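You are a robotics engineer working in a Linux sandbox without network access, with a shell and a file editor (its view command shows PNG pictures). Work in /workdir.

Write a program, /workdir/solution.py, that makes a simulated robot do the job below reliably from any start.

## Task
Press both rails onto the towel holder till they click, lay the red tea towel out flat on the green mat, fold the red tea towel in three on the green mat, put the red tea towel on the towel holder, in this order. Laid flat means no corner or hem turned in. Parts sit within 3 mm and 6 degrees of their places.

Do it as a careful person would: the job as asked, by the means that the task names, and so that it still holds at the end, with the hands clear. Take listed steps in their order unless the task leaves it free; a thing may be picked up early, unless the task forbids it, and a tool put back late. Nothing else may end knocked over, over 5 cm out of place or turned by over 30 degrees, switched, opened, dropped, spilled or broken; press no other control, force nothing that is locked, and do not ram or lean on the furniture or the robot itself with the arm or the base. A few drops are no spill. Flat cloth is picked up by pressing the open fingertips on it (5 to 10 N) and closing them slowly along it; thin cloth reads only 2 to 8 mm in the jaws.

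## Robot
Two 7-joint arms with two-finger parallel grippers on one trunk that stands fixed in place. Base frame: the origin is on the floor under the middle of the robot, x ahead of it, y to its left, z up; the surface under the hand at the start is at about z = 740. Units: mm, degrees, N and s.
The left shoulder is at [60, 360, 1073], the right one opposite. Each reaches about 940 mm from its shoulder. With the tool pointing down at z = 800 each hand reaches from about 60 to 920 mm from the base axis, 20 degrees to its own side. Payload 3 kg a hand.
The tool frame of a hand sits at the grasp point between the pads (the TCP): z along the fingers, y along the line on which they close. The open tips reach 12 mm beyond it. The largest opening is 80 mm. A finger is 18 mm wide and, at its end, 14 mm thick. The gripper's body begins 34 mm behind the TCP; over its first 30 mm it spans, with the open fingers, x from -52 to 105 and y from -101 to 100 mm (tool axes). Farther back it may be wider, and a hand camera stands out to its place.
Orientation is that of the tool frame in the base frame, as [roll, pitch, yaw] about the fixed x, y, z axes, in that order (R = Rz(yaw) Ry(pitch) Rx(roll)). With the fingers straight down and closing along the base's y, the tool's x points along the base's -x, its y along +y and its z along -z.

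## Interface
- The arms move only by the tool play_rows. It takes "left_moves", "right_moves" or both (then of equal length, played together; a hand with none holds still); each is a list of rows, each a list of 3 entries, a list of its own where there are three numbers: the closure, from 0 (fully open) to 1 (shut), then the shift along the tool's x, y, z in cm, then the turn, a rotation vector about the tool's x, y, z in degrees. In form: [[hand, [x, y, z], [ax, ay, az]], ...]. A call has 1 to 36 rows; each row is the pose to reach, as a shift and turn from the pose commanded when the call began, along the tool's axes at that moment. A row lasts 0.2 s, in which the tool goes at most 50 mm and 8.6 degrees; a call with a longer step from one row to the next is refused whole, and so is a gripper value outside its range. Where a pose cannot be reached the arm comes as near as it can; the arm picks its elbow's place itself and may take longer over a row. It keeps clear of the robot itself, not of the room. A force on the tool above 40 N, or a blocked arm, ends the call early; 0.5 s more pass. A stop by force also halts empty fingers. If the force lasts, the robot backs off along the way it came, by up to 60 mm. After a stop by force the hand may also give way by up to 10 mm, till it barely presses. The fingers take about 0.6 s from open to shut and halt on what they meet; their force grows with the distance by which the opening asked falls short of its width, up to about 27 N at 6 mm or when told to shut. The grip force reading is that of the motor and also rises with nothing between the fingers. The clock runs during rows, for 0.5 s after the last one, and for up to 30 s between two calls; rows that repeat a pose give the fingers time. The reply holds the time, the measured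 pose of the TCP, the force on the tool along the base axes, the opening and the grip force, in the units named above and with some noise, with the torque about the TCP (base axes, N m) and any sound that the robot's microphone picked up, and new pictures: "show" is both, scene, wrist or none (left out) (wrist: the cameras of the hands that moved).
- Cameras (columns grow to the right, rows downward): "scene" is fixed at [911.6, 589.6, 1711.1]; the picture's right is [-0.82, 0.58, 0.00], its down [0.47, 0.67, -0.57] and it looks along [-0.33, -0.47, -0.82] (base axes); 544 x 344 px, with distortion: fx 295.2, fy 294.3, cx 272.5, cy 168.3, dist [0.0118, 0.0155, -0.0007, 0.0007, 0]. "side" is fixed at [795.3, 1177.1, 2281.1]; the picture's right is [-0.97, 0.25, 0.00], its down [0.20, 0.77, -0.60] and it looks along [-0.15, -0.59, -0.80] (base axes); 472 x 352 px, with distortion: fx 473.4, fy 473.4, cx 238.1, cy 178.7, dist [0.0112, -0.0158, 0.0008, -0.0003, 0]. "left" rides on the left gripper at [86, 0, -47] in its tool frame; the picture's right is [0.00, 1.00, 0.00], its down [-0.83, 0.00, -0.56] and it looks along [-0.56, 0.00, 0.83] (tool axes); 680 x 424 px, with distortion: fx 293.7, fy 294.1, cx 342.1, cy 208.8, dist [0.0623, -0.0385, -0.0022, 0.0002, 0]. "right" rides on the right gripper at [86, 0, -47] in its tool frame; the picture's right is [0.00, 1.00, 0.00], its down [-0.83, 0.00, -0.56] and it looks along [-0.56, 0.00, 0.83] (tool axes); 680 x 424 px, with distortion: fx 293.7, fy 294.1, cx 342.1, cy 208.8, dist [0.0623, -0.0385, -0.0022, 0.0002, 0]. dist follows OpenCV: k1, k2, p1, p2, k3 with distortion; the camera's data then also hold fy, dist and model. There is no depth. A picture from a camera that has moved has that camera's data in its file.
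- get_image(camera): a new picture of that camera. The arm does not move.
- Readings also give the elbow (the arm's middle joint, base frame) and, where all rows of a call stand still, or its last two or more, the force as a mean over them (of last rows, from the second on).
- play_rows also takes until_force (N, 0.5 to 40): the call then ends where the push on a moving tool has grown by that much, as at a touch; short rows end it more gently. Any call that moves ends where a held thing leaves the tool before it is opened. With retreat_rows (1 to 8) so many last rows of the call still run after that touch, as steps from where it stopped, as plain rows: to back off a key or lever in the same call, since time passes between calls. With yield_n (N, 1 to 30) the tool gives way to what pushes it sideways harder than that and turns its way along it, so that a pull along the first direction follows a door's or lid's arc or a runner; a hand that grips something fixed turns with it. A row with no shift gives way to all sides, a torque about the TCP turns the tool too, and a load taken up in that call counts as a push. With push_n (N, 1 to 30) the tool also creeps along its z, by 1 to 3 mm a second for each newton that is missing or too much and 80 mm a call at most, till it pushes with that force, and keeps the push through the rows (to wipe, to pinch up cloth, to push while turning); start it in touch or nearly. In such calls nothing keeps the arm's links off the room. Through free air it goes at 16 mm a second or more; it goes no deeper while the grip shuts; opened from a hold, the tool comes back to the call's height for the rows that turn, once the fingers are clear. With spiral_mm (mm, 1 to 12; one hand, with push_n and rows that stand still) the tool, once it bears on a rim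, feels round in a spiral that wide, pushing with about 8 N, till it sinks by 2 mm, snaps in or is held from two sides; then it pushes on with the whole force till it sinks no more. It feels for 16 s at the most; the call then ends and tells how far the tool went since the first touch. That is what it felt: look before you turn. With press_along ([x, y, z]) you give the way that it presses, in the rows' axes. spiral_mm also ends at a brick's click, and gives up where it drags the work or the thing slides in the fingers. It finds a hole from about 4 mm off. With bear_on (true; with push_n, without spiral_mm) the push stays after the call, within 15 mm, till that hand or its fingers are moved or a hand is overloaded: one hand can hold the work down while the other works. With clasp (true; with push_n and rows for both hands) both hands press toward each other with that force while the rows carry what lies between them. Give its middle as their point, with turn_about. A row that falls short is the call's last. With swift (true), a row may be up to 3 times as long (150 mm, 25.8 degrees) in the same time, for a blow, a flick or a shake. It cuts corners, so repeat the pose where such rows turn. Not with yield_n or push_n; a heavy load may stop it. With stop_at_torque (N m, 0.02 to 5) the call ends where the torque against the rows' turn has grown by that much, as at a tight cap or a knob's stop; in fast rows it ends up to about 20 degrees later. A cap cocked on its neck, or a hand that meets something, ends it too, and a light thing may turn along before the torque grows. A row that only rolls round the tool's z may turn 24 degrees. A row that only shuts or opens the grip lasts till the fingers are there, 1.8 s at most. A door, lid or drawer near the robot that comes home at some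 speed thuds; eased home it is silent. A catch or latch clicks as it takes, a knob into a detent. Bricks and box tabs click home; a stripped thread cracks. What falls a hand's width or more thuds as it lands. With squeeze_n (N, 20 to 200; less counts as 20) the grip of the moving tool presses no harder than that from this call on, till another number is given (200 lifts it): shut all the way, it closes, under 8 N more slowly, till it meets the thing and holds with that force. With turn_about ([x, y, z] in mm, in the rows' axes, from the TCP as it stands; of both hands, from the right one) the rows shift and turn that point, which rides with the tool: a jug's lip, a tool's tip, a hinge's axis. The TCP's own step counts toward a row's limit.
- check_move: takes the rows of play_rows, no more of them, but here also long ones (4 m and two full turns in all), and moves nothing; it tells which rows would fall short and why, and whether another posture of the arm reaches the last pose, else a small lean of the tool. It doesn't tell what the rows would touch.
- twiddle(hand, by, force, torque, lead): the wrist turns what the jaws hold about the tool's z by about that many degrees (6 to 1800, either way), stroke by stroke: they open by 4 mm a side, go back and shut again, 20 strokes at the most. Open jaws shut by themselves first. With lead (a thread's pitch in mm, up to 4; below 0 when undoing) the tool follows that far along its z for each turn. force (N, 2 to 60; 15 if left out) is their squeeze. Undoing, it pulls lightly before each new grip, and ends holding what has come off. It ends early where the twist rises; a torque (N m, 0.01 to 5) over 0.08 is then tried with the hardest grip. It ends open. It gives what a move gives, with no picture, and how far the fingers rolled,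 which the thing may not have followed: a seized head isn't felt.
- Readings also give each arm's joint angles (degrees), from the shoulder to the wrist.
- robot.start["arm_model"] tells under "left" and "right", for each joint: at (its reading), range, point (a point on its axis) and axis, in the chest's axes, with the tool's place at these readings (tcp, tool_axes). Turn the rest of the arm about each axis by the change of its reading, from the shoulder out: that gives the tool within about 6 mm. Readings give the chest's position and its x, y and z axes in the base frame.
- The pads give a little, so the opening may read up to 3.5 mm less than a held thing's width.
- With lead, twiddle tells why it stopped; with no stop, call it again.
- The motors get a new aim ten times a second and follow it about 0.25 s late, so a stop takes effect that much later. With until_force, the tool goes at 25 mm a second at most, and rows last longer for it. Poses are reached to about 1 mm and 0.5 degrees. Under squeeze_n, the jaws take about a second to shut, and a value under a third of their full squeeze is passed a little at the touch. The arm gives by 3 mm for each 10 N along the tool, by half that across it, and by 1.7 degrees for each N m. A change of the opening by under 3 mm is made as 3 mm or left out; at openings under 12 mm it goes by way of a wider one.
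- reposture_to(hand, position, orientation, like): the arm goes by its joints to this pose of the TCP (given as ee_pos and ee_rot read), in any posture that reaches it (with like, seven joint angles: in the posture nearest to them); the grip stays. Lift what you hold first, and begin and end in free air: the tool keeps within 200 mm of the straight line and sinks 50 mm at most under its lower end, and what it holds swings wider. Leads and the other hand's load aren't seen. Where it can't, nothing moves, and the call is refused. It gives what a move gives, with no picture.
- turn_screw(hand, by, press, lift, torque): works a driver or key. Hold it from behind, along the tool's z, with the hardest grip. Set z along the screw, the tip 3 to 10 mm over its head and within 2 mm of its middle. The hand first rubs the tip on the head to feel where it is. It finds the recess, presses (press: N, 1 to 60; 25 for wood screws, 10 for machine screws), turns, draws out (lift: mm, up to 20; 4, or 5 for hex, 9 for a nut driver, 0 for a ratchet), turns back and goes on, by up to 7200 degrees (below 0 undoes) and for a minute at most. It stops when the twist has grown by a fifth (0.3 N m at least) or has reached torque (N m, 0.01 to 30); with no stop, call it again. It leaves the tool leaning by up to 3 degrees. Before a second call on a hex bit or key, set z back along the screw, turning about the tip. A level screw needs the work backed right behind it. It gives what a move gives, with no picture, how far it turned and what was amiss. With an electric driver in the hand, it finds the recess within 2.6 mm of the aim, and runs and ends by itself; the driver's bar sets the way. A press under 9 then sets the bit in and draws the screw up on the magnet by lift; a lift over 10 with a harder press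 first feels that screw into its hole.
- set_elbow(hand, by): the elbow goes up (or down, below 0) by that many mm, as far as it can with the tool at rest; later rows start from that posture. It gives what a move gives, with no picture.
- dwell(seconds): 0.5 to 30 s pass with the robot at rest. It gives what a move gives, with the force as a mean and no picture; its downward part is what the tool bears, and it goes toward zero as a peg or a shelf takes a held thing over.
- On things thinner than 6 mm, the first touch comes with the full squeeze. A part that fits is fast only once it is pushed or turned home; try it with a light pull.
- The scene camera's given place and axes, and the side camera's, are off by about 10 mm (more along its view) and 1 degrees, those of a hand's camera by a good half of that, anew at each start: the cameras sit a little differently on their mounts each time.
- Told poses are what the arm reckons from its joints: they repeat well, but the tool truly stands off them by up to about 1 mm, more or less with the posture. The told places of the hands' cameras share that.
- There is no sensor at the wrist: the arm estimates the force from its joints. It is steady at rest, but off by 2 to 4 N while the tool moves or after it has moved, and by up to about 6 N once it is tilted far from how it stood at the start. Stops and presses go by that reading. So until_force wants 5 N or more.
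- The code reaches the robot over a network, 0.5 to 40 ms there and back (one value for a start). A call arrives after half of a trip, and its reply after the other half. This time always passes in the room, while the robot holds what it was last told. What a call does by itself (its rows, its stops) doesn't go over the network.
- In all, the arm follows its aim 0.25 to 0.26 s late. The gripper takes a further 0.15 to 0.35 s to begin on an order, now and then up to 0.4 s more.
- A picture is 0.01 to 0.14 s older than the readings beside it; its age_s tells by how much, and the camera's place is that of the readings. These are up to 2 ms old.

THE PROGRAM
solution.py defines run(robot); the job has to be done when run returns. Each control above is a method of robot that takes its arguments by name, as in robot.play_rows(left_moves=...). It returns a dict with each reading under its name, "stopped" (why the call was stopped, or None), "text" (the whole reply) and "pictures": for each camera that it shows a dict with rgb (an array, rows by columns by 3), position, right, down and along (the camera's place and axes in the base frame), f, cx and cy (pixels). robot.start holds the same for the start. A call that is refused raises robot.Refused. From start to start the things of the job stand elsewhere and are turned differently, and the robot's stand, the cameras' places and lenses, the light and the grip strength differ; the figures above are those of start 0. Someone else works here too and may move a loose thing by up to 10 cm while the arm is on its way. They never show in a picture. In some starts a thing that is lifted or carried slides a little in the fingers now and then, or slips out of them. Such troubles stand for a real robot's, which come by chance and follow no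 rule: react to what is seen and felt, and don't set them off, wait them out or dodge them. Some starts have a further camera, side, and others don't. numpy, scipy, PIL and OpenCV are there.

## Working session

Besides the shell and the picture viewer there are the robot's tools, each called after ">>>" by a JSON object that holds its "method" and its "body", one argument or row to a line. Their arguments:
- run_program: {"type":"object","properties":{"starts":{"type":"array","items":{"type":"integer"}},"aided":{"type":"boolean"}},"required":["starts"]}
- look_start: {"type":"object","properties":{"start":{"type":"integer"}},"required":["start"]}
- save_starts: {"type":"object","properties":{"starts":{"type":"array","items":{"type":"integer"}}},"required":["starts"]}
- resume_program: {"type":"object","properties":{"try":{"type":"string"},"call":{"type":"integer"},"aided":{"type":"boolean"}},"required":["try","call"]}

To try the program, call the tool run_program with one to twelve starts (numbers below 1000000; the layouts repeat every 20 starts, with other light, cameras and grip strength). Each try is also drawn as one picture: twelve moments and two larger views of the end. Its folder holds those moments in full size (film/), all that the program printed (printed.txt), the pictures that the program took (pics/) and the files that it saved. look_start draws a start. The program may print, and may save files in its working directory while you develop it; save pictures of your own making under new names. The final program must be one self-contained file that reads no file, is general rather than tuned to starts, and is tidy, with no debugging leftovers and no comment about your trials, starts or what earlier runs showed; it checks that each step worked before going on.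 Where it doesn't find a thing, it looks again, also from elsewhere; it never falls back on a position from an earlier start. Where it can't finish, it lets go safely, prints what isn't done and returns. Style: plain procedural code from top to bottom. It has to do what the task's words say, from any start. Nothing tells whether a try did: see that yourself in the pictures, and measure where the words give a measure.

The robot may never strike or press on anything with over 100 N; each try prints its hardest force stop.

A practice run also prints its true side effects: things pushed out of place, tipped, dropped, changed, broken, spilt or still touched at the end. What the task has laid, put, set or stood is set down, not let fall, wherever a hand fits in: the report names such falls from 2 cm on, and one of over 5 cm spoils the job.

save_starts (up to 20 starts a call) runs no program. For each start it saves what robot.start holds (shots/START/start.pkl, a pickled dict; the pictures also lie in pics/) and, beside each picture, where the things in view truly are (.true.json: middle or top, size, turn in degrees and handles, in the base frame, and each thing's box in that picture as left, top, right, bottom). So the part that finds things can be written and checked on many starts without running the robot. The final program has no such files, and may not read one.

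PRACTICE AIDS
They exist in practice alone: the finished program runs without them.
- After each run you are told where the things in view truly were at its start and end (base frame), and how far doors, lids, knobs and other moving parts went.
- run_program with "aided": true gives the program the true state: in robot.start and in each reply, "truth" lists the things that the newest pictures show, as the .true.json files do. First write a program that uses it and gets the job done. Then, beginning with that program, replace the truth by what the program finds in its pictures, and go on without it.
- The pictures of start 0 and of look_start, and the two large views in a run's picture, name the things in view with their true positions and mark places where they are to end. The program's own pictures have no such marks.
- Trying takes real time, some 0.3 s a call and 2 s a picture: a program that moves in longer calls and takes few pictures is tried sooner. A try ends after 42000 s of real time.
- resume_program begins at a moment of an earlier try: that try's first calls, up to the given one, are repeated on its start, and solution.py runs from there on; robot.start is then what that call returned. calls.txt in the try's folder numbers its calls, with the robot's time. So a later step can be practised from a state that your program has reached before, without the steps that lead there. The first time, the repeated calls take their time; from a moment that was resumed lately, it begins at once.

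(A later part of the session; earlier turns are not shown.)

```bash
cd /workdir; cat src/50_cloth_vision.py; cat src/90_run.py
```

```text
# ---------------------------------------------------------------- seeing the towel

def spot_towel(view, z=TABLE + 2):
    """The towel from above: its patch, its rim and the run of its stripes."""
    middle = state['mat']['xy']
    grid = plan_grid(middle + [3 - FRONT, -660], middle + [480, 640], 1.5)
    level = levels(view, grid, z)
    red = cv2.morphologyEx((level < RED).astype(np.uint8), cv2.MORPH_OPEN, disc(3))
    patches = blobs(cv2.morphologyEx(red, cv2.MORPH_CLOSE, disc(13)), 2500)
    if not patches:
        return None
    mask = patches[0]
    blue = np.nan_to_num(plan(view, 'logs', grid, z)[..., 2])
    core = cv2.erode(red, disc(5)).astype(np.float32)
    red_blue = cv2.blur(blue * core, (31, 31)) / np.maximum(cv2.blur(core, (31, 31)), 1e-3)
    white = (blue > red_blue + 1.0) & (level < 0.25)
    mask = mask | (white & (cv2.dilate(mask.astype(np.uint8), disc(11)) > 0))
    mask = cv2.morphologyEx(mask.astype(np.uint8), cv2.MORPH_CLOSE, disc(5))
    contour = max(cv2.findContours(mask, cv2.RETR_EXTERNAL, cv2.CHAIN_APPROX_NONE)[0], key=len)
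    mask = cv2.fillPoly(np.zeros_like(mask), [contour], 1)
    rim = grid[contour[:, 0, 1], contour[:, 0, 0]]
    run = np.r_[0, np.cumsum(np.linalg.norm(np.diff(rim, axis=0), axis=1))]
    rim = np.stack([np.interp(np.arange(0, run[-1], 2.0), run, rim[:, k]) for k in (0, 1)], 1)
    slope = np.gradient(smooth(np.nan_to_num(level)))
    points = grid[mask > 0]
    return {'grid': grid, 'mask': mask, 'rim': rim, 'points': points, 'xy': points.mean(0),
            'opened': len(points) * 1.5 ** 2 / (LONG * SHORT), 'level': level, 'paleness': blue - red_blue,
            'stripes': -(slope[0] + 1j * slope[1]) ** 2 * cv2.erode(mask, disc(7)),
            'cut_off': np.isnan(level[cv2.dilate(mask, disc(7)) > 0]).sum() > 20}


def cells_of(towel, points):
    cells = np.rint((points - towel['grid'][0, 0]) / 1.5).astype(int)
    return (np.clip(cells[..., 0], 0, towel['mask'].shape[0] - 1), np.clip(cells[..., 1], 0, towel['mask'].shape[1] - 1))


def stripe_run(towel, xy, radius):
    """Heading of the stripes round a place, and how well they agree on it (0 to 1)."""
    near = towel['points'][np.linalg.norm(towel['points'] - xy, axis=1) < radius]
    votes = towel['stripes'][cells_of(towel, near)]
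    return np.degrees(np.angle(votes.sum())) / 2, abs(votes.sum()) / (np.abs(votes).sum() + 1e-9)


def true_corners(towel):
    """Corners of the rim where one hem runs with the stripes and the other across them, the squarest first.

    `long` and `inward` lead along these two hems, and `white` tells the long hem that has a stripe on it from the other.
    """
    rim = towel['rim']
    back, ahead = np.roll(rim, 18, 0) - rim, np.roll(rim, -18, 0) - rim
    sharpness = np.sum(back * ahead, 1) / (np.linalg.norm(back, axis=1) * np.linalg.norm(ahead, axis=1) + 1e-9)
    corners = []
    for k in np.argsort(-sharpness):
        if sharpness[k] < -0.5:
            break
        around = np.roll(rim, 26 - k, 0)[:53]
        if sharpness[k] < np.roll(sharpness, 10 - k)[:21].max():
            continue
        middles = [around[:22].mean(0), around[31:].mean(0)]
        sides = [np.linalg.eigh(np.cov(part.T))[1][:, 1] for part in (around[:22], around[31:])]
        sides = [side * np.sign(side @ (middle - rim[k])) for side, middle in zip(sides, middles)]
        if abs(sides[0] @ sides[1]) > 0.5:
            continue
        xy = middles[0] + sides[0] * np.linalg.solve(np.c_[sides[0], -sides[1]], middles[1] - middles[0])[0]
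        inside = xy + 28 * (sides[0] + sides[1])
        if not towel['mask'][cells_of(towel, inside)] or np.linalg.norm(xy - rim[k]) > 9:
            continue
        beyond = xy + np.array([20 * sides[0] - 6 * sides[1], 20 * sides[1] - 6 * sides[0]])
        if np.isnan(towel['level'][cells_of(towel, beyond)]).any():
            continue
        stripes, agreement = stripe_run(towel, inside, 30)
        long, short = sorted(sides, key=lambda side: -abs(side @ way(stripes)))
        misfit = abs(nearest_turn(heading(long) - stripes, 0)) + abs(nearest_turn(heading(short) - stripes - 90, 0))
        if misfit < KINKED and agreement > 0.55:
            inward = way(heading(long) + 90) * np.sign(way(heading(long) + 90) @ short)
            across = xy + np.arange(-12, 6)[:, None, None] * inward + np.arange(10, 36, 3)[:, None] * long
            paleness = towel['paleness'][cells_of(towel, across)].mean(1)
            corners.append({'xy': xy, 'long': long, 'inward': inward, 'misfit': misfit,
                            'white': (paleness - np.maximum(np.minimum.accumulate(paleness), 0)).max() > 0.3})
    return sorted(corners, key=lambda corner: corner['misfit'])


def outline_box(towel):
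    """Middle, length, width and heading of the smallest rectangle round the towel."""
    middle, size, angle = cv2.minAreaRect(towel['rim'].astype(np.float32))
    return np.array(middle), max(size), min(size), angle + 90 * (size[1] > size[0])


def off_mat(towel):
    """By how much the towel stands out over the mat's edge."""
    mat = state['mat']
    local = (towel['rim'] - mat['xy']) @ np.array([way(mat['yaw']), way(mat['yaw'] + 90)]).T
    return (np.abs(local) - mat['size'][:2] / 2).max()


def hem_ends(towel, corners, side):
    """The left and right end of the near (-1) or far (1) long hem of a towel that lies about along y.

    An end is a true corner if one shows there, else the outermost point, described like one.
    """
    along = way(nearest_turn(stripe_run(towel, towel['xy'], LONG)[0], 90))
    outward = side * way(heading(along) - 90)
    ends = []
    for way_out in (along, -along):
        tip = towel['rim'][np.argmax(towel['rim'] @ (way_out + 1.5 * outward))]
        fitting = [corner for corner in corners if corner['long'] @ way_out < -0.85 and corner['inward'] @ outward < -0.85
                   and np.linalg.norm(corner['xy'] - tip) < 110]
        near = towel['rim'][np.linalg.norm(towel['rim'] - tip, axis=1) < 55]
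        squared = sum(axis * (near @ axis).max() for axis in (way_out, outward))
        xy, misfit = (squared, KINKED) if np.linalg.norm(near - squared, axis=1).min() < 19 else (tip, MISSING)
        ends.append(fitting[0] if fitting else {'xy': xy, 'long': -way_out, 'inward': -outward, 'misfit': misfit, 'white': None})
    return ends


def lies_flat(towel, kinks):
    """Whether all four corners show, that many at most with a kinked tip, each hem is whole, and all is on the mat."""
    corners = true_corners(towel)
    ends = hem_ends(towel, corners, -1) + hem_ends(towel, corners, 1)
    spans = sorted(np.linalg.norm(a['xy'] - b['xy']) for a, b in itertools.combinations(ends, 2))
    misfits = [end['misfit'] for end in ends]
    return (MISSING not in misfits and misfits.count(KINKED) <= kinks and spans[0] > SHORT - 26 and spans[2] > LONG - 22
            and towel['opened'] > 0.915 and off_mat(towel) < 2)


def lies_folded(towel):
    _, length, breadth, _ = outline_box(towel)
    return (SHORT - 22 < length < SHORT + 22 and LONG / 3 - 18 < breadth < LONG / 3 + 25
            and towel['opened'] * LONG * SHORT > 0.85 * length * breadth)


def on_holder(towel):
    return np.all(np.abs(on_board(towel['rim'])).max(0) < [BOARD[0] / 2 + 25, SEAT])


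def look_at_towel(robot, xy, hand='left', z=TABLE + 2):
    """The whole towel, seen from above its middle; it is sought all over the table if need be."""
    elsewhere = [state['mat']['xy'] + [0, y] for y in (0, 330, -330)]
    towel = None
    for _ in range(5):
        towel = spot_towel(look(robot, hand, xy, 0, 470), z)
        if towel and np.linalg.norm(towel['xy'] - xy) < (45 if towel['cut_off'] else 110):
            break
        if not towel and not elsewhere:
            break
        xy = towel['xy'] if towel else elsewhere.pop(0)
        hand = 'left' if xy[1] > -130 else 'right'
    return towel


def clear_of_holder(xy, yaw):
    """Whether a hand that pinches there keeps its fingers off the board and its body off the rails."""
    board = state['board']
    local = (np.reshape(xy, (-1, 2)) - board['xy']) @ np.array([way(board['yaw']), way(board['yaw'] + 90)]).T
    clear = np.all(np.abs(local) < [105, 45], 1) | np.any(np.abs(local) > np.array(BOARD[:2]) / 2 + 48, 1)
    return clear & ~over_rails(xy, yaw, 62)


def pinch_poses(spots):
    """For each hand the pose with its fingertips on the cloth at (xy, yaw), and by how much reach and room fall short."""
    options = {}
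    for hand, (xy, yaw) in spots.items():
        touch = at(xy, surface(xy) + 15)
        options[hand] = [(touch - 12 * at(axes[:2, 2], 0), axes) for _, axes in pitchings(hand, touch, yaw)]
    return easiest(options)


def pinch_spot(towel, hand, wanted, yaw, freedom=0):
    """The place and yaw nearest to the wanted ones at which both open fingertips land on cloth."""
    near = towel['points'][np.linalg.norm(towel['points'] - wanted, axis=1) < 130][::3]
    best = None
    for turn in np.arange(-freedom, freedom + 1, 15):
        tips = np.array([a * way(yaw + turn) + b * way(yaw + turn + 90) for a in (-7, 7) for b in (-37, -31, 0, 31, 37)])
        fits = towel['mask'][cells_of(towel, near[:, None] + tips)].all(1) & clear_of_holder(near, yaw + turn)
        costs = np.where(fits, np.linalg.norm(near - wanted, axis=1) + 0.08 * abs(turn), np.inf)
        if fits.any() and (best is None or costs.min() < best[0]):
            spot = near[costs.argmin()], yaw + turn
            if within_turn(hand, *spot) and pinch_poses({hand: spot})[1] < 13:
                best = costs.min(), spot


def corner_spot(towel, hand, corner, astray=15):
    """The pinch that gathers the short hem at a corner, with the long hem leading away from the camera."""
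    wanted = corner['xy'] + 10 * corner['long'] + 41 * corner['inward']
    spot = pinch_spot(towel, hand, wanted, heading(corner['long']))
    return spot if spot and np.linalg.norm(spot[0] - wanted) < astray else None


def trailing_way(hand, corner):
    """1 or -1: the way along x in which a hand lays the towel from this corner with the same face up."""
    return -np.sign(corner['inward'] @ way(heading(corner['long']) + 90)) * (1 if hand == 'left' else -1)


def choose_hem(towel, last_way):
    """Pinches at both ends of the long hem that is fitter to lay the towel from, and the way for it; None if neither is."""
    corners, choices = true_corners(towel), []
    for side in (-1, 1):
        ends = hem_ends(towel, corners, side)
        span, misfit = np.linalg.norm(ends[0]['xy'] - ends[1]['xy']), ends[0]['misfit'] + ends[1]['misfit']
        square = abs(heading(ends[0]['xy'] - ends[1]['xy']) - 90) < 60
        if square and (towel['opened'] > 0.7 and span > 0.7 * LONG or misfit < 45 and span > 0.9 * LONG):
            spots = {hand: corner_spot(towel, hand, end, 70) for hand, end in zip(HANDS, ends)}
            if all(spots.values()) and pinch_poses(spots)[1] < 20:
                choices.append((min(span, LONG - 10) - 0.7 * misfit - 25 * (side == last_way) - 6 * side, spots, side))
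    return max(choices, key=lambda choice: choice[0])[1:] if choices else None


def hem_to_draw(towel, last_way):
    """Where to press on the long hem that lies farthest inside its place on the mat, and the shifts to take it there.

    The hem that was let go last may be turned under, so it counts only if its two corners show the same stripe.
    """
    mat, corners, choices = state['mat'], true_corners(towel), []
    for side in (-1, 1):
        ends = hem_ends(towel, corners, side)
        hem = ends[0]['xy'] - ends[1]['xy']
        whole = np.linalg.norm(hem) > LONG - 25 and abs(heading(hem) - 90) < 20 and max(end['misfit'] for end in ends) < MISSING
        if whole and (side == -last_way or ends[0]['white'] == ends[1]['white'] is not None):
            place = mat['xy'] + side * (SHORT / 2 + 4) * way(mat['yaw'])
            shifts = {hand: place + out * np.linalg.norm(hem) / 2 * way(mat['yaw'] + 90) - end['xy']
                      for hand, end, out in zip(HANDS, ends, (1, -1))}
            spots = {hand: (end['xy'] + 62 * end['long'] + 12 * end['inward'], heading(hem) - 90) for hand, end in zip(HANDS, ends)}
            room = side * np.mean([shift[0] for shift in shifts.values()])
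            if room > 8 and towel['opened'] > 0.7:
                choices.append((room + 30 * (side == -last_way), spots, shifts))
    return max(choices, key=lambda choice: choice[0])[1:] if choices else None


def fold_pinches(towel):
    """Pairs of pinches at both long hems, a third of the way along them, the easiest first."""
    middle, length, _, angle = outline_box(towel)
    across, choices = way(nearest_turn(angle + 90, 0)), []
    for third in (middle - length / 6 * way(angle), middle + length / 6 * way(angle)):
        strip = (towel['points'][np.abs((towel['points'] - third) @ way(angle)) < 5] - third) @ across
        near, far = third + strip.min() * across, third + strip.max() * across
        for order in (1, -1):
            spots = {hand: pinch_spot(towel, hand, xy + 10 * way_in, heading(way_in))
                     for hand, (xy, way_in) in zip(HANDS[::order], ((near, across), (far, -across)))}
            if all(spots.values()):
                choices.append((pinch_poses(spots)[1] + order * (near[1] + far[1]) / 200, spots))
    return [spots for _, spots in sorted(choices, key=lambda choice: choice[0])]


# ---------------------------------------------------------------- the job

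def stow_towel(robot, towel):
    """Slides the holder back beside the folded towel and lays that on it; returns how the towel lies then."""
    short = max(state['home'][1] + holder_reach()[1] + 20 - towel['rim'][:, 1].min(), 0)
    if not move_holder(robot, state['home'] + short * unit(state['board']['xy'] - state['home'])):
        return None
    for _ in range(3):
        towel = look_at_towel(robot, towel['xy'], 'right')
        if not towel or not lies_folded(towel) or off_mat(towel) > 30:
            break
        carried = carry_stack(robot, towel)
        put_down(robot)
        if carried:
            look_at_holder(robot)
            return look_at_towel(robot, state['board']['xy'], 'right', BOARD_TOP + 6)
    return towel


def do_job(robot):
    """Goes through the steps in their order; returns what is left undone, or None."""
    if not survey(robot):
        return 'the mat or the holder was not found, so nothing was begun'
    if not mount_rails(robot):
        return 'the rails are not both clicked on; the towel was not begun'
    if not move_holder(robot, clear_place()):
        return 'the holder could not be slid clear of the mat; the towel was not begun'
    undone, xy = 'the towel is not folded in three and on the holder', state['mat']['xy'] + [0, MAT[1] / 2]
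    for attempt in range(5):
        towel = spread_towel(robot, xy)
        if not towel:
            undone = 'the towel is not laid flat, folded or on the holder'
            break
        folded = fold_towel(robot, towel, attempt)
        put_down(robot)
        xy = state['mat']['xy']
        towel = folded and look_at_towel(robot, xy + [0, 60])
        if towel and lies_folded(towel) and off_mat(towel) < 2:
            towel = stow_towel(robot, towel)
            if not towel:
                break
            if lies_folded(towel) and on_holder(towel):
                undone = None
                break
            xy = towel['xy']
    astray = np.linalg.norm(state['board']['xy'] - state['home']) > 35
    if (astray or state['popped']) and not move_holder(robot, state['home'] if astray else state['board']['xy']):
        return (undone + '; ' if undone else '') + 'the holder is not back in its place with both rails on'
    return undone


def run(robot):
    state.clear()
    state.update(readings=robot.start, opening={hand: 80 for hand in HANDS}, clicks=0, clicked=set(), popped=False,
                 rails=[], tints={}, mount={hand: np.zeros(6) for hand in HANDS})
    try:
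        undone = do_job(robot)
    except robot.Refused as refusal:
        undone = f'the job broke off at a refused move ({refusal})'
    put_down(robot)
    go(robot, **{hand: parked(hand) for hand in HANDS})
    print(f'Not done: {undone}.' if undone else 'Done: both rails clicked on, the towel folded in three and on the holder.')
```

```bash
cd /workdir; cat src/30_vision.py src/40_rails.py
```

```text
# ---------------------------------------------------------------- pictures

def camera(view, correction=None):
    """Place and axes of a hand camera, with the error of its mount taken out."""
    error = state['mount'][view['hand']] if correction is None else correction
    axes = np.array([view['right'], view['down'], view['along']], float)
    return view['position'] + error[:3] @ axes, Rotation.from_rotvec(error[3:], degrees=True).as_matrix() @ axes


def project(view, points, correction=None):
    place, axes = camera(view, correction)
    q = (np.reshape(points, (-1, 3)) - place) @ axes.T
    depth = np.maximum(q[:, 2], 0.5 * np.hypot(q[:, 0], q[:, 1]) + 1e-6)
    x, y = q[:, 0] / depth, q[:, 1] / depth
    k1, k2, p1, p2, k3 = view['dist']
    r2 = np.minimum(x * x + y * y, 2.2)
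    stretch = 1 + k1 * r2 + k2 * r2 ** 2 + k3 * r2 ** 3
    u = view['f'] * (x * stretch + 2 * p1 * x * y + p2 * (r2 + 2 * x * x)) + view['cx']
    v = view['fy'] * (y * stretch + p1 * (r2 + 2 * y * y) + 2 * p2 * x * y) + view['cy']
    return np.c_[u, v]


def sample(image, pixels):
    pixels = np.asarray(pixels, np.float32)
    return cv2.remap(image, pixels[..., 0], pixels[..., 1], cv2.INTER_LINEAR,
                     borderMode=cv2.BORDER_CONSTANT, borderValue=(np.nan,) * 3)


def make_view(picture, hand, position, axes, width):
    """Adds `tint`, a green-against-magenta index that shade leaves alone, blank where the fingers show."""
    view = dict(picture, hand=hand)
    view.setdefault('fy', view['f'])
    view.setdefault('dist', np.zeros(5))
    logs = np.log(cv2.GaussianBlur(np.asarray(view['rgb'], np.float32), (0, 0), 0.7) + 4)
    hidden = np.zeros(logs.shape[:2], np.uint8)
    for side in (1, -1):
        finger = np.array([[x, side * (width / 2 + y), z] for x in (-10, 10) for y, z in
                           ((-1, 12), (15, 12), (-1, -36), (30, -36))])
        hull = cv2.convexHull(project(view, position + finger @ axes.T).astype(np.int32))
        cv2.fillConvexPoly(hidden, hull, 1)
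    logs[cv2.dilate(hidden, np.ones((25, 25))) > 0] = np.nan
    view['logs'] = logs
    view['tint'] = 2 * logs[..., 1] - logs[..., 0] - logs[..., 2]
    return view


def plan_grid(low, high, step):
    xs, ys = np.arange(low[0], high[0], step), np.arange(low[1], high[1], step)
    return np.stack(np.meshgrid(xs, ys, indexing='ij'), -1)


def plan(view, layer, grid, z):
    """A layer of the picture as seen from straight above, true for what lies at height z."""
    points = np.concatenate([grid, np.full(grid.shape[:2] + (1,), z)], -1)
    return sample(view[layer], project(view, points).reshape(grid.shape))


def smooth(image):
    return cv2.GaussianBlur(image, (3, 3), 0)


def disc(size):
    return cv2.getStructuringElement(cv2.MORPH_ELLIPSE, (size, size))


def blobs(mask, least):
    """Masks of the connected patches of at least that many cells, the largest first."""
    count, labels, stats, _ = cv2.connectedComponentsWithStats(mask.astype(np.uint8))
    order = sorted(range(1, count), key=lambda k: -stats[k, 4])
    return [labels == k for k in order if stats[k, 4] >= least]


def learn_tints(view):
    """Notes the tints of table and mat, which set the scale for this camera."""
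    tint = plan(view, 'tint', plan_grid((330, -500), (780, 500), 5), TABLE)
    tint = tint[np.isfinite(tint)]
    green = np.median(tint[tint > np.percentile(tint, 95) - 0.15])
    wood = tint[np.abs(tint - (green - 0.37)) < 0.08]
    if len(wood) < 0.1 * len(tint):
        return False
    state['tints'][view['hand']] = np.median(wood), green
    return True


def levels(view, grid, z):
    """Tint from above on the scale of table 0 and mat 1: the board is 0.3, a rail -0.6, the towel -2."""
    wood, green = state['tints'][view['hand']]
    return (plan(view, 'tint', grid, z) - wood) / (green - wood)


# ---------------------------------------------------------------- rigid things

def make_box(xy, z, yaw, size, edge, swell):
    """`edge` is 1 where the tint falls on leaving the thing, -1 where it rises, 0 where it may do either.

    `swell` is by how many pixels blur makes the thing look larger than it is.
    """
    return {'xy': np.array(xy, float), 'z': z, 'yaw': yaw, 'size': np.array(size), 'edge': edge, 'swell': swell}


def box_points(box, local):
    turn = np.array([way(box['yaw']), way(box['yaw'] + 90)])
    return np.c_[box['xy'] + local[:, :2] @ turn, box['z'] + local[:, 2]]


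def find_edges(view, box, reach):
    """Points of the box's outline, the pixels where the picture has an edge near them, and its normals."""
    corners = np.array([[a, b, c] for a in (-.5, .5) for b in (-.5, .5) for c in (-.5, .5)]) * box['size']
    place, _ = camera(view)
    rays = box_points(box, corners) - place
    ring = corners[cv2.convexHull((1000 * rays[:, :2] / rays[:, 2:]).astype(np.float32), returnPoints=False)[:, 0]]
    local, onward = [], []
    for a, b in zip(ring, np.roll(ring, -1, 0)):
        length = np.linalg.norm(b - a)
        if length > 10 and abs(b[2] - a[2]) < 1:
            for s in np.linspace(5, length - 5, max(int(length / 7), 5)):
                local.append(a + (b - a) * s / length)
                onward.append((b - a) / length)
    local, onward = np.array(local), np.array(onward)
    pixels = project(view, box_points(box, local))
    along = project(view, box_points(box, local + onward)) - pixels
    along /= np.maximum(np.linalg.norm(along, axis=1, keepdims=True), 1e-9)
    normals = along[:, ::-1] * [1, -1]
    inward = project(view, box_points(box, 0.98 * local)) - pixels
    normals *= -np.sign(np.sum(normals * inward, 1, keepdims=True))
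    steps = np.arange(-reach - 2, reach + 2.1, 0.5)
    profile = np.mean([sample(view['tint'], (pixels + k * along)[:, None] + steps[None, :, None] * normals[:, None])
                       for k in (-2, -1, 0, 1, 2)], 0)
    fall = profile[:, :-6] - profile[:, 6:]
    fall = np.nan_to_num(fall * box['edge'] if box['edge'] else np.abs(fall))
    best = np.clip(fall.argmax(1), 1, fall.shape[1] - 2)
    rows = np.arange(len(best))
    before, peak, after = (fall[rows, best + k] for k in (-1, 0, 1))
    offset = steps[3:-3][best] + 0.25 * (before - after) / np.minimum(before - 2 * peak + after, -1e-6)
    wood, green = state['tints'][view['hand']]
    good = np.isfinite(profile).all(1) & (peak >= np.maximum(before, after))
    good &= peak > (0.22 if box['edge'] else 0.07) * (green - wood)
    if box['edge'] >= 0:
        good &= np.nan_to_num(profile).min(1) > wood - 0.3 * (green - wood)
    return local[good], (pixels + offset[:, None] * normals)[good], normals[good]


def fit_boxes(views, boxes, reaches, calibrate=False, free_height=False):
    """Moves the boxes, and the camera's mount if asked, till their outlines meet the edges in the views."""
    hand = views[0]['hand']
    for reach in reaches:
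        seen = [(view, k) + find_edges(view, box, reach) for view in views for k, box in enumerate(boxes)]
        mount = state['mount'][hand]

        def moved(x, k):
            box, change = boxes[k], x[6 + 5 * k:]
            return dict(box, xy=box['xy'] + change[:2], yaw=box['yaw'] + change[2],
                        z=box['z'] + change[3] * free_height, swell=box['swell'] + change[4] * free_height)

        def misses(x, view, k, local, pixels, normals):
            box = moved(x, k)
            shown = project(view, box_points(box, local), mount + x[:6] * calibrate)
            return np.sum((shown - pixels) * normals, 1) + box['swell']

        def residuals(x):
            priors = [(mount + x[:6]) * calibrate / [5, 5, 5, 0.6, 0.6, 0.6], x * 0.01]
            return np.concatenate([misses(x, *s) for s in seen] + priors)

        x = least_squares(residuals, np.zeros(6 + 5 * len(boxes)), loss='cauchy', f_scale=max(reach / 6, 0.7),
                          max_nfev=25).x
        support = [sum(int(np.sum(np.abs(misses(x, *s)) < 1.5)) for s in seen if s[1] == k) for k in range(len(boxes))]
        fitted = [moved(x, k) for k in range(len(boxes))]
        for box, new, count in zip(boxes, fitted, support):
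            box.update(new, support=count * 7 / (2 * len(views) * (box['size'][0] + box['size'][1])))
        state['mount'][hand] = mount + x[:6] * calibrate


def best_rectangle(image, contrast, grid, size, yaws):
    """Share of its rim that shows, place and yaw of the rectangle at whose rim the image falls off most evenly."""
    step = grid[1, 0, 0] - grid[0, 0, 0]
    slope = np.nan_to_num(2 * np.array(np.gradient(image)))
    slope = (slope / np.maximum(np.hypot(*slope), contrast)).astype(np.float32)
    half = int(np.hypot(size[0], size[1]) / 2 / step) + 2
    cells = plan_grid((-half, -half), (half + 1, half + 1), 1) * step
    best = (-np.inf, None, None)
    for yaw in yaws:
        along, across = cells @ way(yaw), cells @ way(yaw + 90)
        past_end, past_side = np.abs(along) - size[0] / 2, np.abs(across) - size[1] / 2
        rim = np.abs(np.maximum(past_end, past_side)) < step
        outward = np.where((past_end > past_side)[..., None], np.sign(along)[..., None] * way(yaw),
                           np.sign(across)[..., None] * way(yaw + 90))
        score = -sum(cv2.filter2D(slope[k], -1, outward[..., k] * rim / rim.sum(), borderType=cv2.BORDER_CONSTANT)
                     for k in (0, 1))
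        cell = np.unravel_index(score.argmax(), score.shape)
        if score[cell] > best[0]:
            best = (score[cell], grid[cell], yaw)
    return best


def spot_mat(views):
    grid = plan_grid((150, -650), (950, 650), 6)
    green = np.fmax.reduce([np.clip(levels(view, grid, TABLE), 0.45, 0.8) for view in views])
    score, xy, yaw = best_rectangle(smooth(green), 0.15, grid, MAT, np.arange(-20, 21, 2.0))
    return make_box(xy, TABLE, yaw, MAT, 1, -0.5) if score > 0.3 else None


def spot_board(view):
    grid = plan_grid((150, -900), (1000, 350), 4)
    level = levels(view, grid, BOARD_TOP)
    rails, green = (cv2.dilate(mask.astype(np.uint8), disc(3)) > 0 for mask in (level < -0.3, level > 0.65))
    level[green], level[rails] = 0, np.nan
    score, xy, yaw = best_rectangle(np.maximum(smooth(level), 0), 0.08, grid, BOARD, np.arange(0, 180, 3.0))
    return make_box(xy, BOARD_TOP - BOARD[2] / 2, yaw, BOARD, 0, 0.6) if score > 0.33 else None


def spot_rails(view, around):
    """The rails' bars near a place; `feet` is the way to which a bar that lies on its side has its feet."""
    grid = plan_grid(around - 330, around + 330, 1.5)
    level = levels(view, grid, BAR_HEIGHT)
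    cloth = cv2.dilate(cv2.morphologyEx((level < RED).astype(np.uint8), cv2.MORPH_CLOSE, disc(11)), disc(5))
    dark = cv2.morphologyEx(((level < -0.28) & (cloth == 0)).astype(np.uint8), cv2.MORPH_OPEN, disc(5))
    rails = []
    for blob in blobs(dark, 800):
        points = grid[cv2.morphologyEx(blob.astype(np.uint8), cv2.MORPH_OPEN, disc(7)) > 0]
        if not 600 < len(points) < 4200:
            continue
        axis = np.linalg.eigh(np.cov(points.T))[1][:, 1]
        side = np.array([-axis[1], axis[0]])
        along, across = points @ axis, points @ side
        xy = axis * (along.min() + along.max()) / 2 + side * np.median(across)
        past_ends = xy + np.outer([-1, 1], axis) * (np.ptp(along) / 2 + 7)
        if not 160 < np.ptp(along) < 250 or np.ptp(across) > 70 or np.isnan(levels(view, past_ends[None], BAR_HEIGHT)).any():
            continue
        place, _ = camera(view)
        scale = (BAR[0] + 2.5) / np.ptp(along)
        rough = make_box(place[:2] + (xy - place[:2]) * scale, place[2] + (BAR_HEIGHT - place[2]) * scale,
                         heading(axis), BAR, -1, -0.7)
        rough['feet'] = side * np.sign(across.mean() - np.median(across))
        fine = dict(rough)
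        fit_boxes([view], [fine], (6, 3), free_height=True)
        agreed = fine['support'] > 0.7 and np.linalg.norm(fine['xy'] - rough['xy']) < 5 and abs(fine['z'] - rough['z']) < 13
        rail = dict(fine, z=(fine['z'] + rough['z']) / 2) if agreed else rough
        if TABLE - 5 < rail['z'] < BAR_HEIGHT + 25:
            rails.append(rail)
    return rails
# ---------------------------------------------------------------- finding the workplace

def survey(robot):
    """Finds mat and holder, and learns from their edges how each hand's camera sits."""
    for x, spread_y in ((520, 280), (430, 200), (620, 330)):
        go(robot, left=viewpoint('left', (x, spread_y), 0, 480), right=viewpoint('right', (x, -spread_y), 0, 480))
        views = {hand: [photo(robot, hand)] for hand in HANDS}
        if all([learn_tints(views[hand][0]) for hand in HANDS]):
            mat, board = spot_mat([views[hand][0] for hand in HANDS]), spot_board(views['right'][0])
            if mat and board:
                break
    else:
        return False
    beside = mat['xy'] + [0, 190]
    for turn, height, left_yaw in ((0, 400, -85), (90, 330, 35)):
        go(robot, left=viewpoint('left', beside, left_yaw, 320),
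           right=viewpoint('right', board['xy'], nearest_turn(board['yaw'] + turn, FROM_INSIDE), height))
        for hand in HANDS:
            views[hand].append(photo(robot, hand))
    latest = spot_board(views['right'][-1])
    unmoved = latest and np.linalg.norm(latest['xy'] - board['xy']) < 22
    fit_boxes(views['right'], [mat, latest] if unmoved else [mat], (16, 8, 4), calibrate=True)
    fit_boxes(views['left'], [dict(mat)], (16, 8, 4), calibrate=True)
    state['mat'], state['board'], state['rails'] = mat, latest or board, []
    return True


def board_under(rails):
    """Where the board is if both rails stand in their places on it, since they hide its sides then."""
    if len(rails) != 2:
        return None
    yaw = (rails[0]['yaw'] + nearest_turn(rails[1]['yaw'], rails[0]['yaw'])) / 2
    apart = rails[0]['xy'] - rails[1]['xy']
    if abs(apart @ way(yaw)) > 8 or abs(np.linalg.norm(apart) - 2 * SEAT) > 9 or abs(yaw - rails[0]['yaw']) > 2:
        return None
    return dict(state['board'], xy=(rails[0]['xy'] + rails[1]['xy']) / 2, yaw=yaw)


def look_at_holder(robot):
    """Measures the board and the rails on or beside it anew; False if the board can't be seen from anywhere."""
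    settled = 0
    for turn, height in ((90, 355), (90, 385), (0, 450), (90, 500), (90, 370)):
        known = state['board']
        view = look(robot, 'right', known['xy'], nearest_turn(known['yaw'] + turn, FROM_INSIDE), height)
        rails = spot_rails(view, known['xy'])
        board = board_under(rails)
        if not board:
            board = spot_board(view)
            if not board:
                continue
            fit_boxes([view], [board], (8, 4))
        board['yaw'] = nearest_turn(board['yaw'], known['yaw'])
        state['board'] = board
        if np.linalg.norm(board['xy'] - known['xy']) < 20:
            state['rails'], settled = rails, settled + 1
            if len(rails) == 2 or settled == 3:
                break
    return settled > 0


# ---------------------------------------------------------------- the rails

def on_board(xy):
    """A place along and across the holder's axis."""
    board = state['board']
    return (xy - board['xy']) @ np.array([way(board['yaw']), way(board['yaw'] + 90)]).T


def surface(xy):
    return BOARD_TOP if np.all(np.abs(on_board(xy)) < np.array(BOARD[:2]) / 2) else TABLE


def stands(rail):
    """Whether the bar is as high as it is on its feet."""
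    return rail['z'] > surface(rail['xy']) + FOOT - 1


def seat_of(rail):
    """1 or -1 for a rail that stands at one of its two places, else 0."""
    along, across = on_board(rail['xy'])
    skew = nearest_turn(rail['yaw'] - state['board']['yaw'], 0)
    there = abs(along) < 12 and abs(abs(across) - SEAT) < 10 and abs(skew) < 6 and stands(rail)
    return int(np.sign(across)) if there else 0


def room_at_wall(xy, yaw):
    """The gap between the wall and the body of a gripper that stands there."""
    body = [xy[1] - x * way(yaw)[1] + y * way(yaw + 90)[1] for x, y in ((-52, 0), (105, 0), (0, -104), (0, 104))]
    return min(body) - state['mat']['xy'][1] + WALL


def take_bar(robot, hand, rail, offset, yaw, z):
    """Grips a rail's bar from above, `offset` from its middle toward `yaw`, unless it has been moved."""
    xy, axes = rail['xy'] + offset * way(yaw), down(yaw)
    if room_at_wall(xy, yaw) < 0 or not go(robot, **{hand: (at(xy, 885), axes, 44)}):
        return False
    again = dict(rail)
    fit_boxes([photo(robot, hand)], [again], (14, 6))
    shift = again['xy'] - rail['xy']
    if again['support'] < 0.2 or abs(shift @ way(yaw + 90)) > 6 or abs(shift @ way(yaw)) > 22:
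        return False
    travel(robot, **{hand: [(at(xy, z + 28), axes)]})
    travel(robot, step=8, until_force=10, **{hand: [(at(xy, z), axes)]})
    if pose(hand)[0][2] < z + 4:
        play(robot, {hand: [(at(xy, z), axes, 0)]})
        if 14 < gap(hand) < 22:
            return True
    let_go(robot, [hand], 44)
    return False


def set_down(robot, hand, lowest):
    """Lowers what the hand holds till it bears, and tells the height reached."""
    position, axes = pose(hand)
    travel(robot, step=4, until_force=6, **{hand: [(at(position, lowest), axes)]})
    return pose(hand)[0][2]


def press_home(robot, clicks, forces):
    """Pushes the held rail straight down till there have been more than that many clicks."""
    for force in forces:
        if state['clicks'] == clicks and gap('right') > 10:
            play(robot, {'right': [pose('right') + (0,)] * 7}, push_n=force)


def take_standing(robot, rail):
    yaw = nearest_turn(rail['yaw'], easy_yaw('right', rail['xy']))
    return take_bar(robot, 'right', rail, 0, yaw, SEATED - BOARD_TOP + surface(rail['xy']))


def mount_rail(robot, rail, side):
    """Sets a standing rail over one row of pegs, feels for them, and presses it home; True if it clicked."""
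    board = state['board']
    if not take_standing(robot, rail):
        return False
    clicks = state['clicks']
    start, axes = pose('right')
    seat = board['xy'] + side * SEAT * way(board['yaw'] + 90)
    seat_yaw = nearest_turn(board['yaw'], yaw_of(axes))
    height = SEATED + (36 if side * on_board(rail['xy'])[1] > 0 else 72)
    route = [(at(start, height), axes)]
    for along, across, turn in FEELING:
        xy, axes = seat + along * way(seat_yaw) + across * way(seat_yaw + 90), down(seat_yaw + turn)
        if travel(robot, step=25, rest=1, right=route + [(at(xy, height), axes)]) and gap('right') > 10:
            height = set_down(robot, 'right', SEATED - 18)
            sunk = height < SEATED + 6
            press_home(robot, clicks, (22, 30, 30) if sunk else (22,))
            if sunk or state['clicks'] > clicks:
                break
        if gap('right') < 10:
            break
        height = pose('right')[0][2] + 9
        route = [(at(pose('right')[0], height), axes)]
    else:
        beside = seat - side * 50 * way(board['yaw'] + 90)
        travel(robot, step=20, right=[(at(seat, height + 20), axes), (at(beside, height + 20), axes)])
        set_down(robot, 'right', SEATED - 18)
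    let_go(robot, ['right'], 44)
    return state['clicks'] > clicks


def stand_up(robot, rail):
    """Passes a rail that lies on its side to the left hand, which takes it from behind and stands it on the mat."""
    feet = heading(rail['feet'])
    yaw = nearest_turn(feet + 90, easy_yaw('right', rail['xy']))
    offset = -95 * np.sign(way(yaw) @ way(feet + 90))
    if not take_bar(robot, 'right', rail, offset, yaw, max(rail['z'], surface(rail['xy']) + 14)):
        return
    middle = np.array([min(state['mat']['xy'][0], 520) + 40, state['mat']['xy'][1] + 40, 860])
    tip = Rotation.from_euler('y', 30, degrees=True).as_matrix()
    giving = middle + [0, -95, 0], tip @ down(nearest_turn(yaw - feet, 0, 360))
    taking = Rotation.from_euler('y', -60, degrees=True).as_matrix() @ down(-90)
    grip = middle + [0, 95, 0]
    position, axes = pose('right')
    travel(robot, step=30, right=[(at(position, 845), axes), giving])
    if gap('right') > 10:
        travel(robot, left=[(grip - 110 * taking[:, 2] + [0, 90, 30], taking, 60), (grip - 60 * taking[:, 2], taking)])
        travel(robot, step=10, until_force=10, left=[(grip + 2 * taking[:, 2], taking)])
        play(robot, {'left': [pose('left') + (0,)]})
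    if gap('right') > 10 and not 14 < gap('left') < 22:
        play(robot, {'left': [pose('left') + (60,)]})
        travel(robot, left=[(grip - 80 * taking[:, 2], taking), parked('left')])
        travel(robot, step=30, right=[(at(position, 845), axes), (position + [0, 0, 10], axes)])
        set_down(robot, 'right', position[2] - 3)
        let_go(robot, ['right'], 44)
        return
    play(robot, {'right': [pose('right') + (60,)]})
    travel(robot, right=[(giving[0] - 70 * giving[1][:, 2], giving[1]), parked('right')])
    if gap('left') > 10:
        standing = TABLE + FOOT + BAR[2] / 2
        travel(robot, step=30, left=[(at(grip, 850), down(-90)), (at(grip, standing + 12), down(-90))])
        set_down(robot, 'left', standing - 10)
        let_go(robot, ['left'], 50)


def holder_reach():
    """How far the rails and the board stand out from the holder's middle along y."""
    extent = np.abs([way(state['board']['yaw'])[1], way(state['board']['yaw'] + 90)[1]])
    return extent @ [BAR[0] / 2, SEAT + BAR[1] / 2], extent @ BOARD[:2] / 2


def diagonals():
    """From the holder's middle to the two feet of one rail."""
    yaw = state['board']['yaw']
    return np.array([along * FEET * way(yaw) + SEAT * way(yaw + 90) for along in (1, -1)])


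def pull_plan(shift):
    """Of the two pulls along diagonals that add up to a shift, the handier one: start, way to the foot, pull, tool axes."""
    board, plans = state['board'], []
    for diagonal, share in zip(diagonals(), np.linalg.solve(diagonals().T, shift)):
        normal, pull = board['yaw'] + 90 * np.sign(share), share * diagonal
        start = board['xy'] + np.sign(share) * diagonal - 31 * way(normal)
        on_table = board['xy'][0] + pull[0] - state['mat']['xy'][0] + FRONT - 120
        for yaw, pitch in ((normal, -20), (normal + 180, 20)):
            room = min(min(room_at_wall(xy, yaw), spare_reach('right', at(xy, BOARD_TOP + 18), down(yaw, pitch)),
                           148 - abs(nearest_turn(yaw - easy_yaw('right', xy), 0, 360))) for xy in (start, start + pull))
            plans.append(((np.linalg.norm(pull) > 10, min(room, on_table)), (start, way(normal), pull, down(yaw, pitch))))
    return max(plans, key=lambda item: item[0])[1]


def slide_holder(robot, xy):
    """Draws the holder over the table by the foot of a rail, low down where that doesn't prise it off; True once seen at xy.

    It follows the foot without turning if the pull runs along the line from its middle.
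    """
    state.setdefault('home', state['board']['xy'])
    for _ in range(6):
        board = state['board']
        if np.linalg.norm(xy - board['xy']) < 18 or state['popped']:
            break
        start, outward, pull, axes = pull_plan(xy - board['xy'])
        mounted = np.sign(outward @ way(board['yaw'] + 90)) in [seat_of(rail) for rail in state['rails']]
        start, foot = (at(start + along * outward, BOARD_TOP + 18) for along in (0, 12))
        if go_alone(robot, 'right', (at(start, 835), axes, 12 if mounted else 5)):
            travel(robot, step=8, until_force=8, right=[(start, axes)])
        if np.linalg.norm(pose('right')[0] - start) < 4:
            travel(robot, step=6, until_force=14, right=[(foot, axes), (foot + at(pull + 6 * unit(pull), 0), axes)])
            board['xy'] = board['xy'] + (pose('right')[0] - foot)[:2]
        position = pose('right')[0] - at(12 * outward, 0)
        travel(robot, step=20, right=[(position, axes), (at(position, 850), axes)])
        if not look_at_holder(robot):
            return False
    return np.linalg.norm(xy - state['board']['xy']) < 35


def slid_to(y):
    """A place for the holder at that y, along a diagonal as far as the table and the reach allow."""
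    x, diagonal = state['board']['xy'][0], max(diagonals(), key=lambda line: abs(line[1]))
    drifted = x + (y - state['board']['xy'][1]) * diagonal[0] / diagonal[1]
    return np.array([np.clip(drifted, min(x, state['mat']['xy'][0] - 50), max(x, 720)), y])


def draw_from_wall(robot, rail, distance):
    """Makes room beside a rail that has fallen by the wall, and slides it out to where it can be gripped."""
    if surface(rail['xy']) == TABLE:
        slide_holder(robot, slid_to(max(state['board']['xy'][1], state['mat']['xy'][1] - WALL + 430)))
    if room_at_wall(rail['xy'], -90) > -8:
        press_and_slide(robot, at(rail['xy'], surface(rail['xy']) + BAR[2] + 13), down(-90, -12), distance * way(90), 14, 6)


def look_for_rails(robot):
    """Both rails, on the holder or, failing that, with one of them on the mat or by the wall."""
    if look_at_holder(robot) and len(state['rails']) == 2:
        return state['rails']
    rails = []
    board, mat = state['board']['xy'], state['mat']['xy']
    for xy, yaw, height in ((board, 0, 400), (mat, 0, 400), (np.array([board[0], mat[1] - WALL + 160]), -60, 330)):
        for rail in spot_rails(look(robot, 'right', xy, yaw, height), xy) if len(rails) < 2 else []:
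            if all(np.linalg.norm(rail['xy'] - other['xy']) > 15 for other in rails):
                rails.append(rail)
    return rails


def mount_rails(robot):
    """Clicks both rails on, also if they slip or fall on the way or have popped off again; True when both are on."""
    clicked = state['clicked']
    for _ in range(14):
        rails = look_for_rails(robot)
        seats = [seat_of(rail) for rail in rails]
        if len(rails) == 2:
            clicked &= set(seats)
        if state['popped']:
            state['popped'] = False
            for rail, seat in zip(rails, seats):
                if seat in clicked and take_standing(robot, rail):
                    press_home(robot, state['clicks'], (22, 30))
                    let_go(robot, ['right'], 44)
            continue
        if len(clicked) == 2:
            return True
        waiting = [(rail, seat) for rail, seat in zip(rails, seats) if seat not in clicked]
        if not waiting:
            continue
        rail, seat = max(waiting, key=lambda item: (stands(item[0]), item[1] != 0))
        room = min(room_at_wall(rail['xy'] + along * way(rail['yaw']), nearest_turn(rail['yaw'], easy_yaw('right', rail['xy'])))
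                   for along in (-95, 95))
        if not stands(rail) and room < 0:
            draw_from_wall(robot, rail, 25 - room)
        elif not stands(rail):
            stand_up(robot, rail)
        else:
            others = [on_board(other['xy'])[1] for other in rails if other is not rail]
            side = seat or -sum(seats) or (1 if on_board(rail['xy'])[1] > np.mean(others or [0]) else -1)
            if mount_rail(robot, rail, side):
                clicked.add(side)
    return False


def move_holder(robot, xy):
    """Slides the holder to a place and sees to it that its rails are still on."""
    for _ in range(4):
        if state['popped'] and not mount_rails(robot):
            break
        arrived = slide_holder(robot, xy)
        if not state['popped']:
            return arrived
    return False


def clear_place():
    """Where the holder leaves the hands and the towel room on the mat."""
    middle = state['mat']['xy'][1]
    rails, plate = holder_reach()
    y = max(min(middle - 335 - rails, middle - 265 - plate), middle - WALL + 24 + plate)
    return slid_to(min(y, state['board']['xy'][1]))
```

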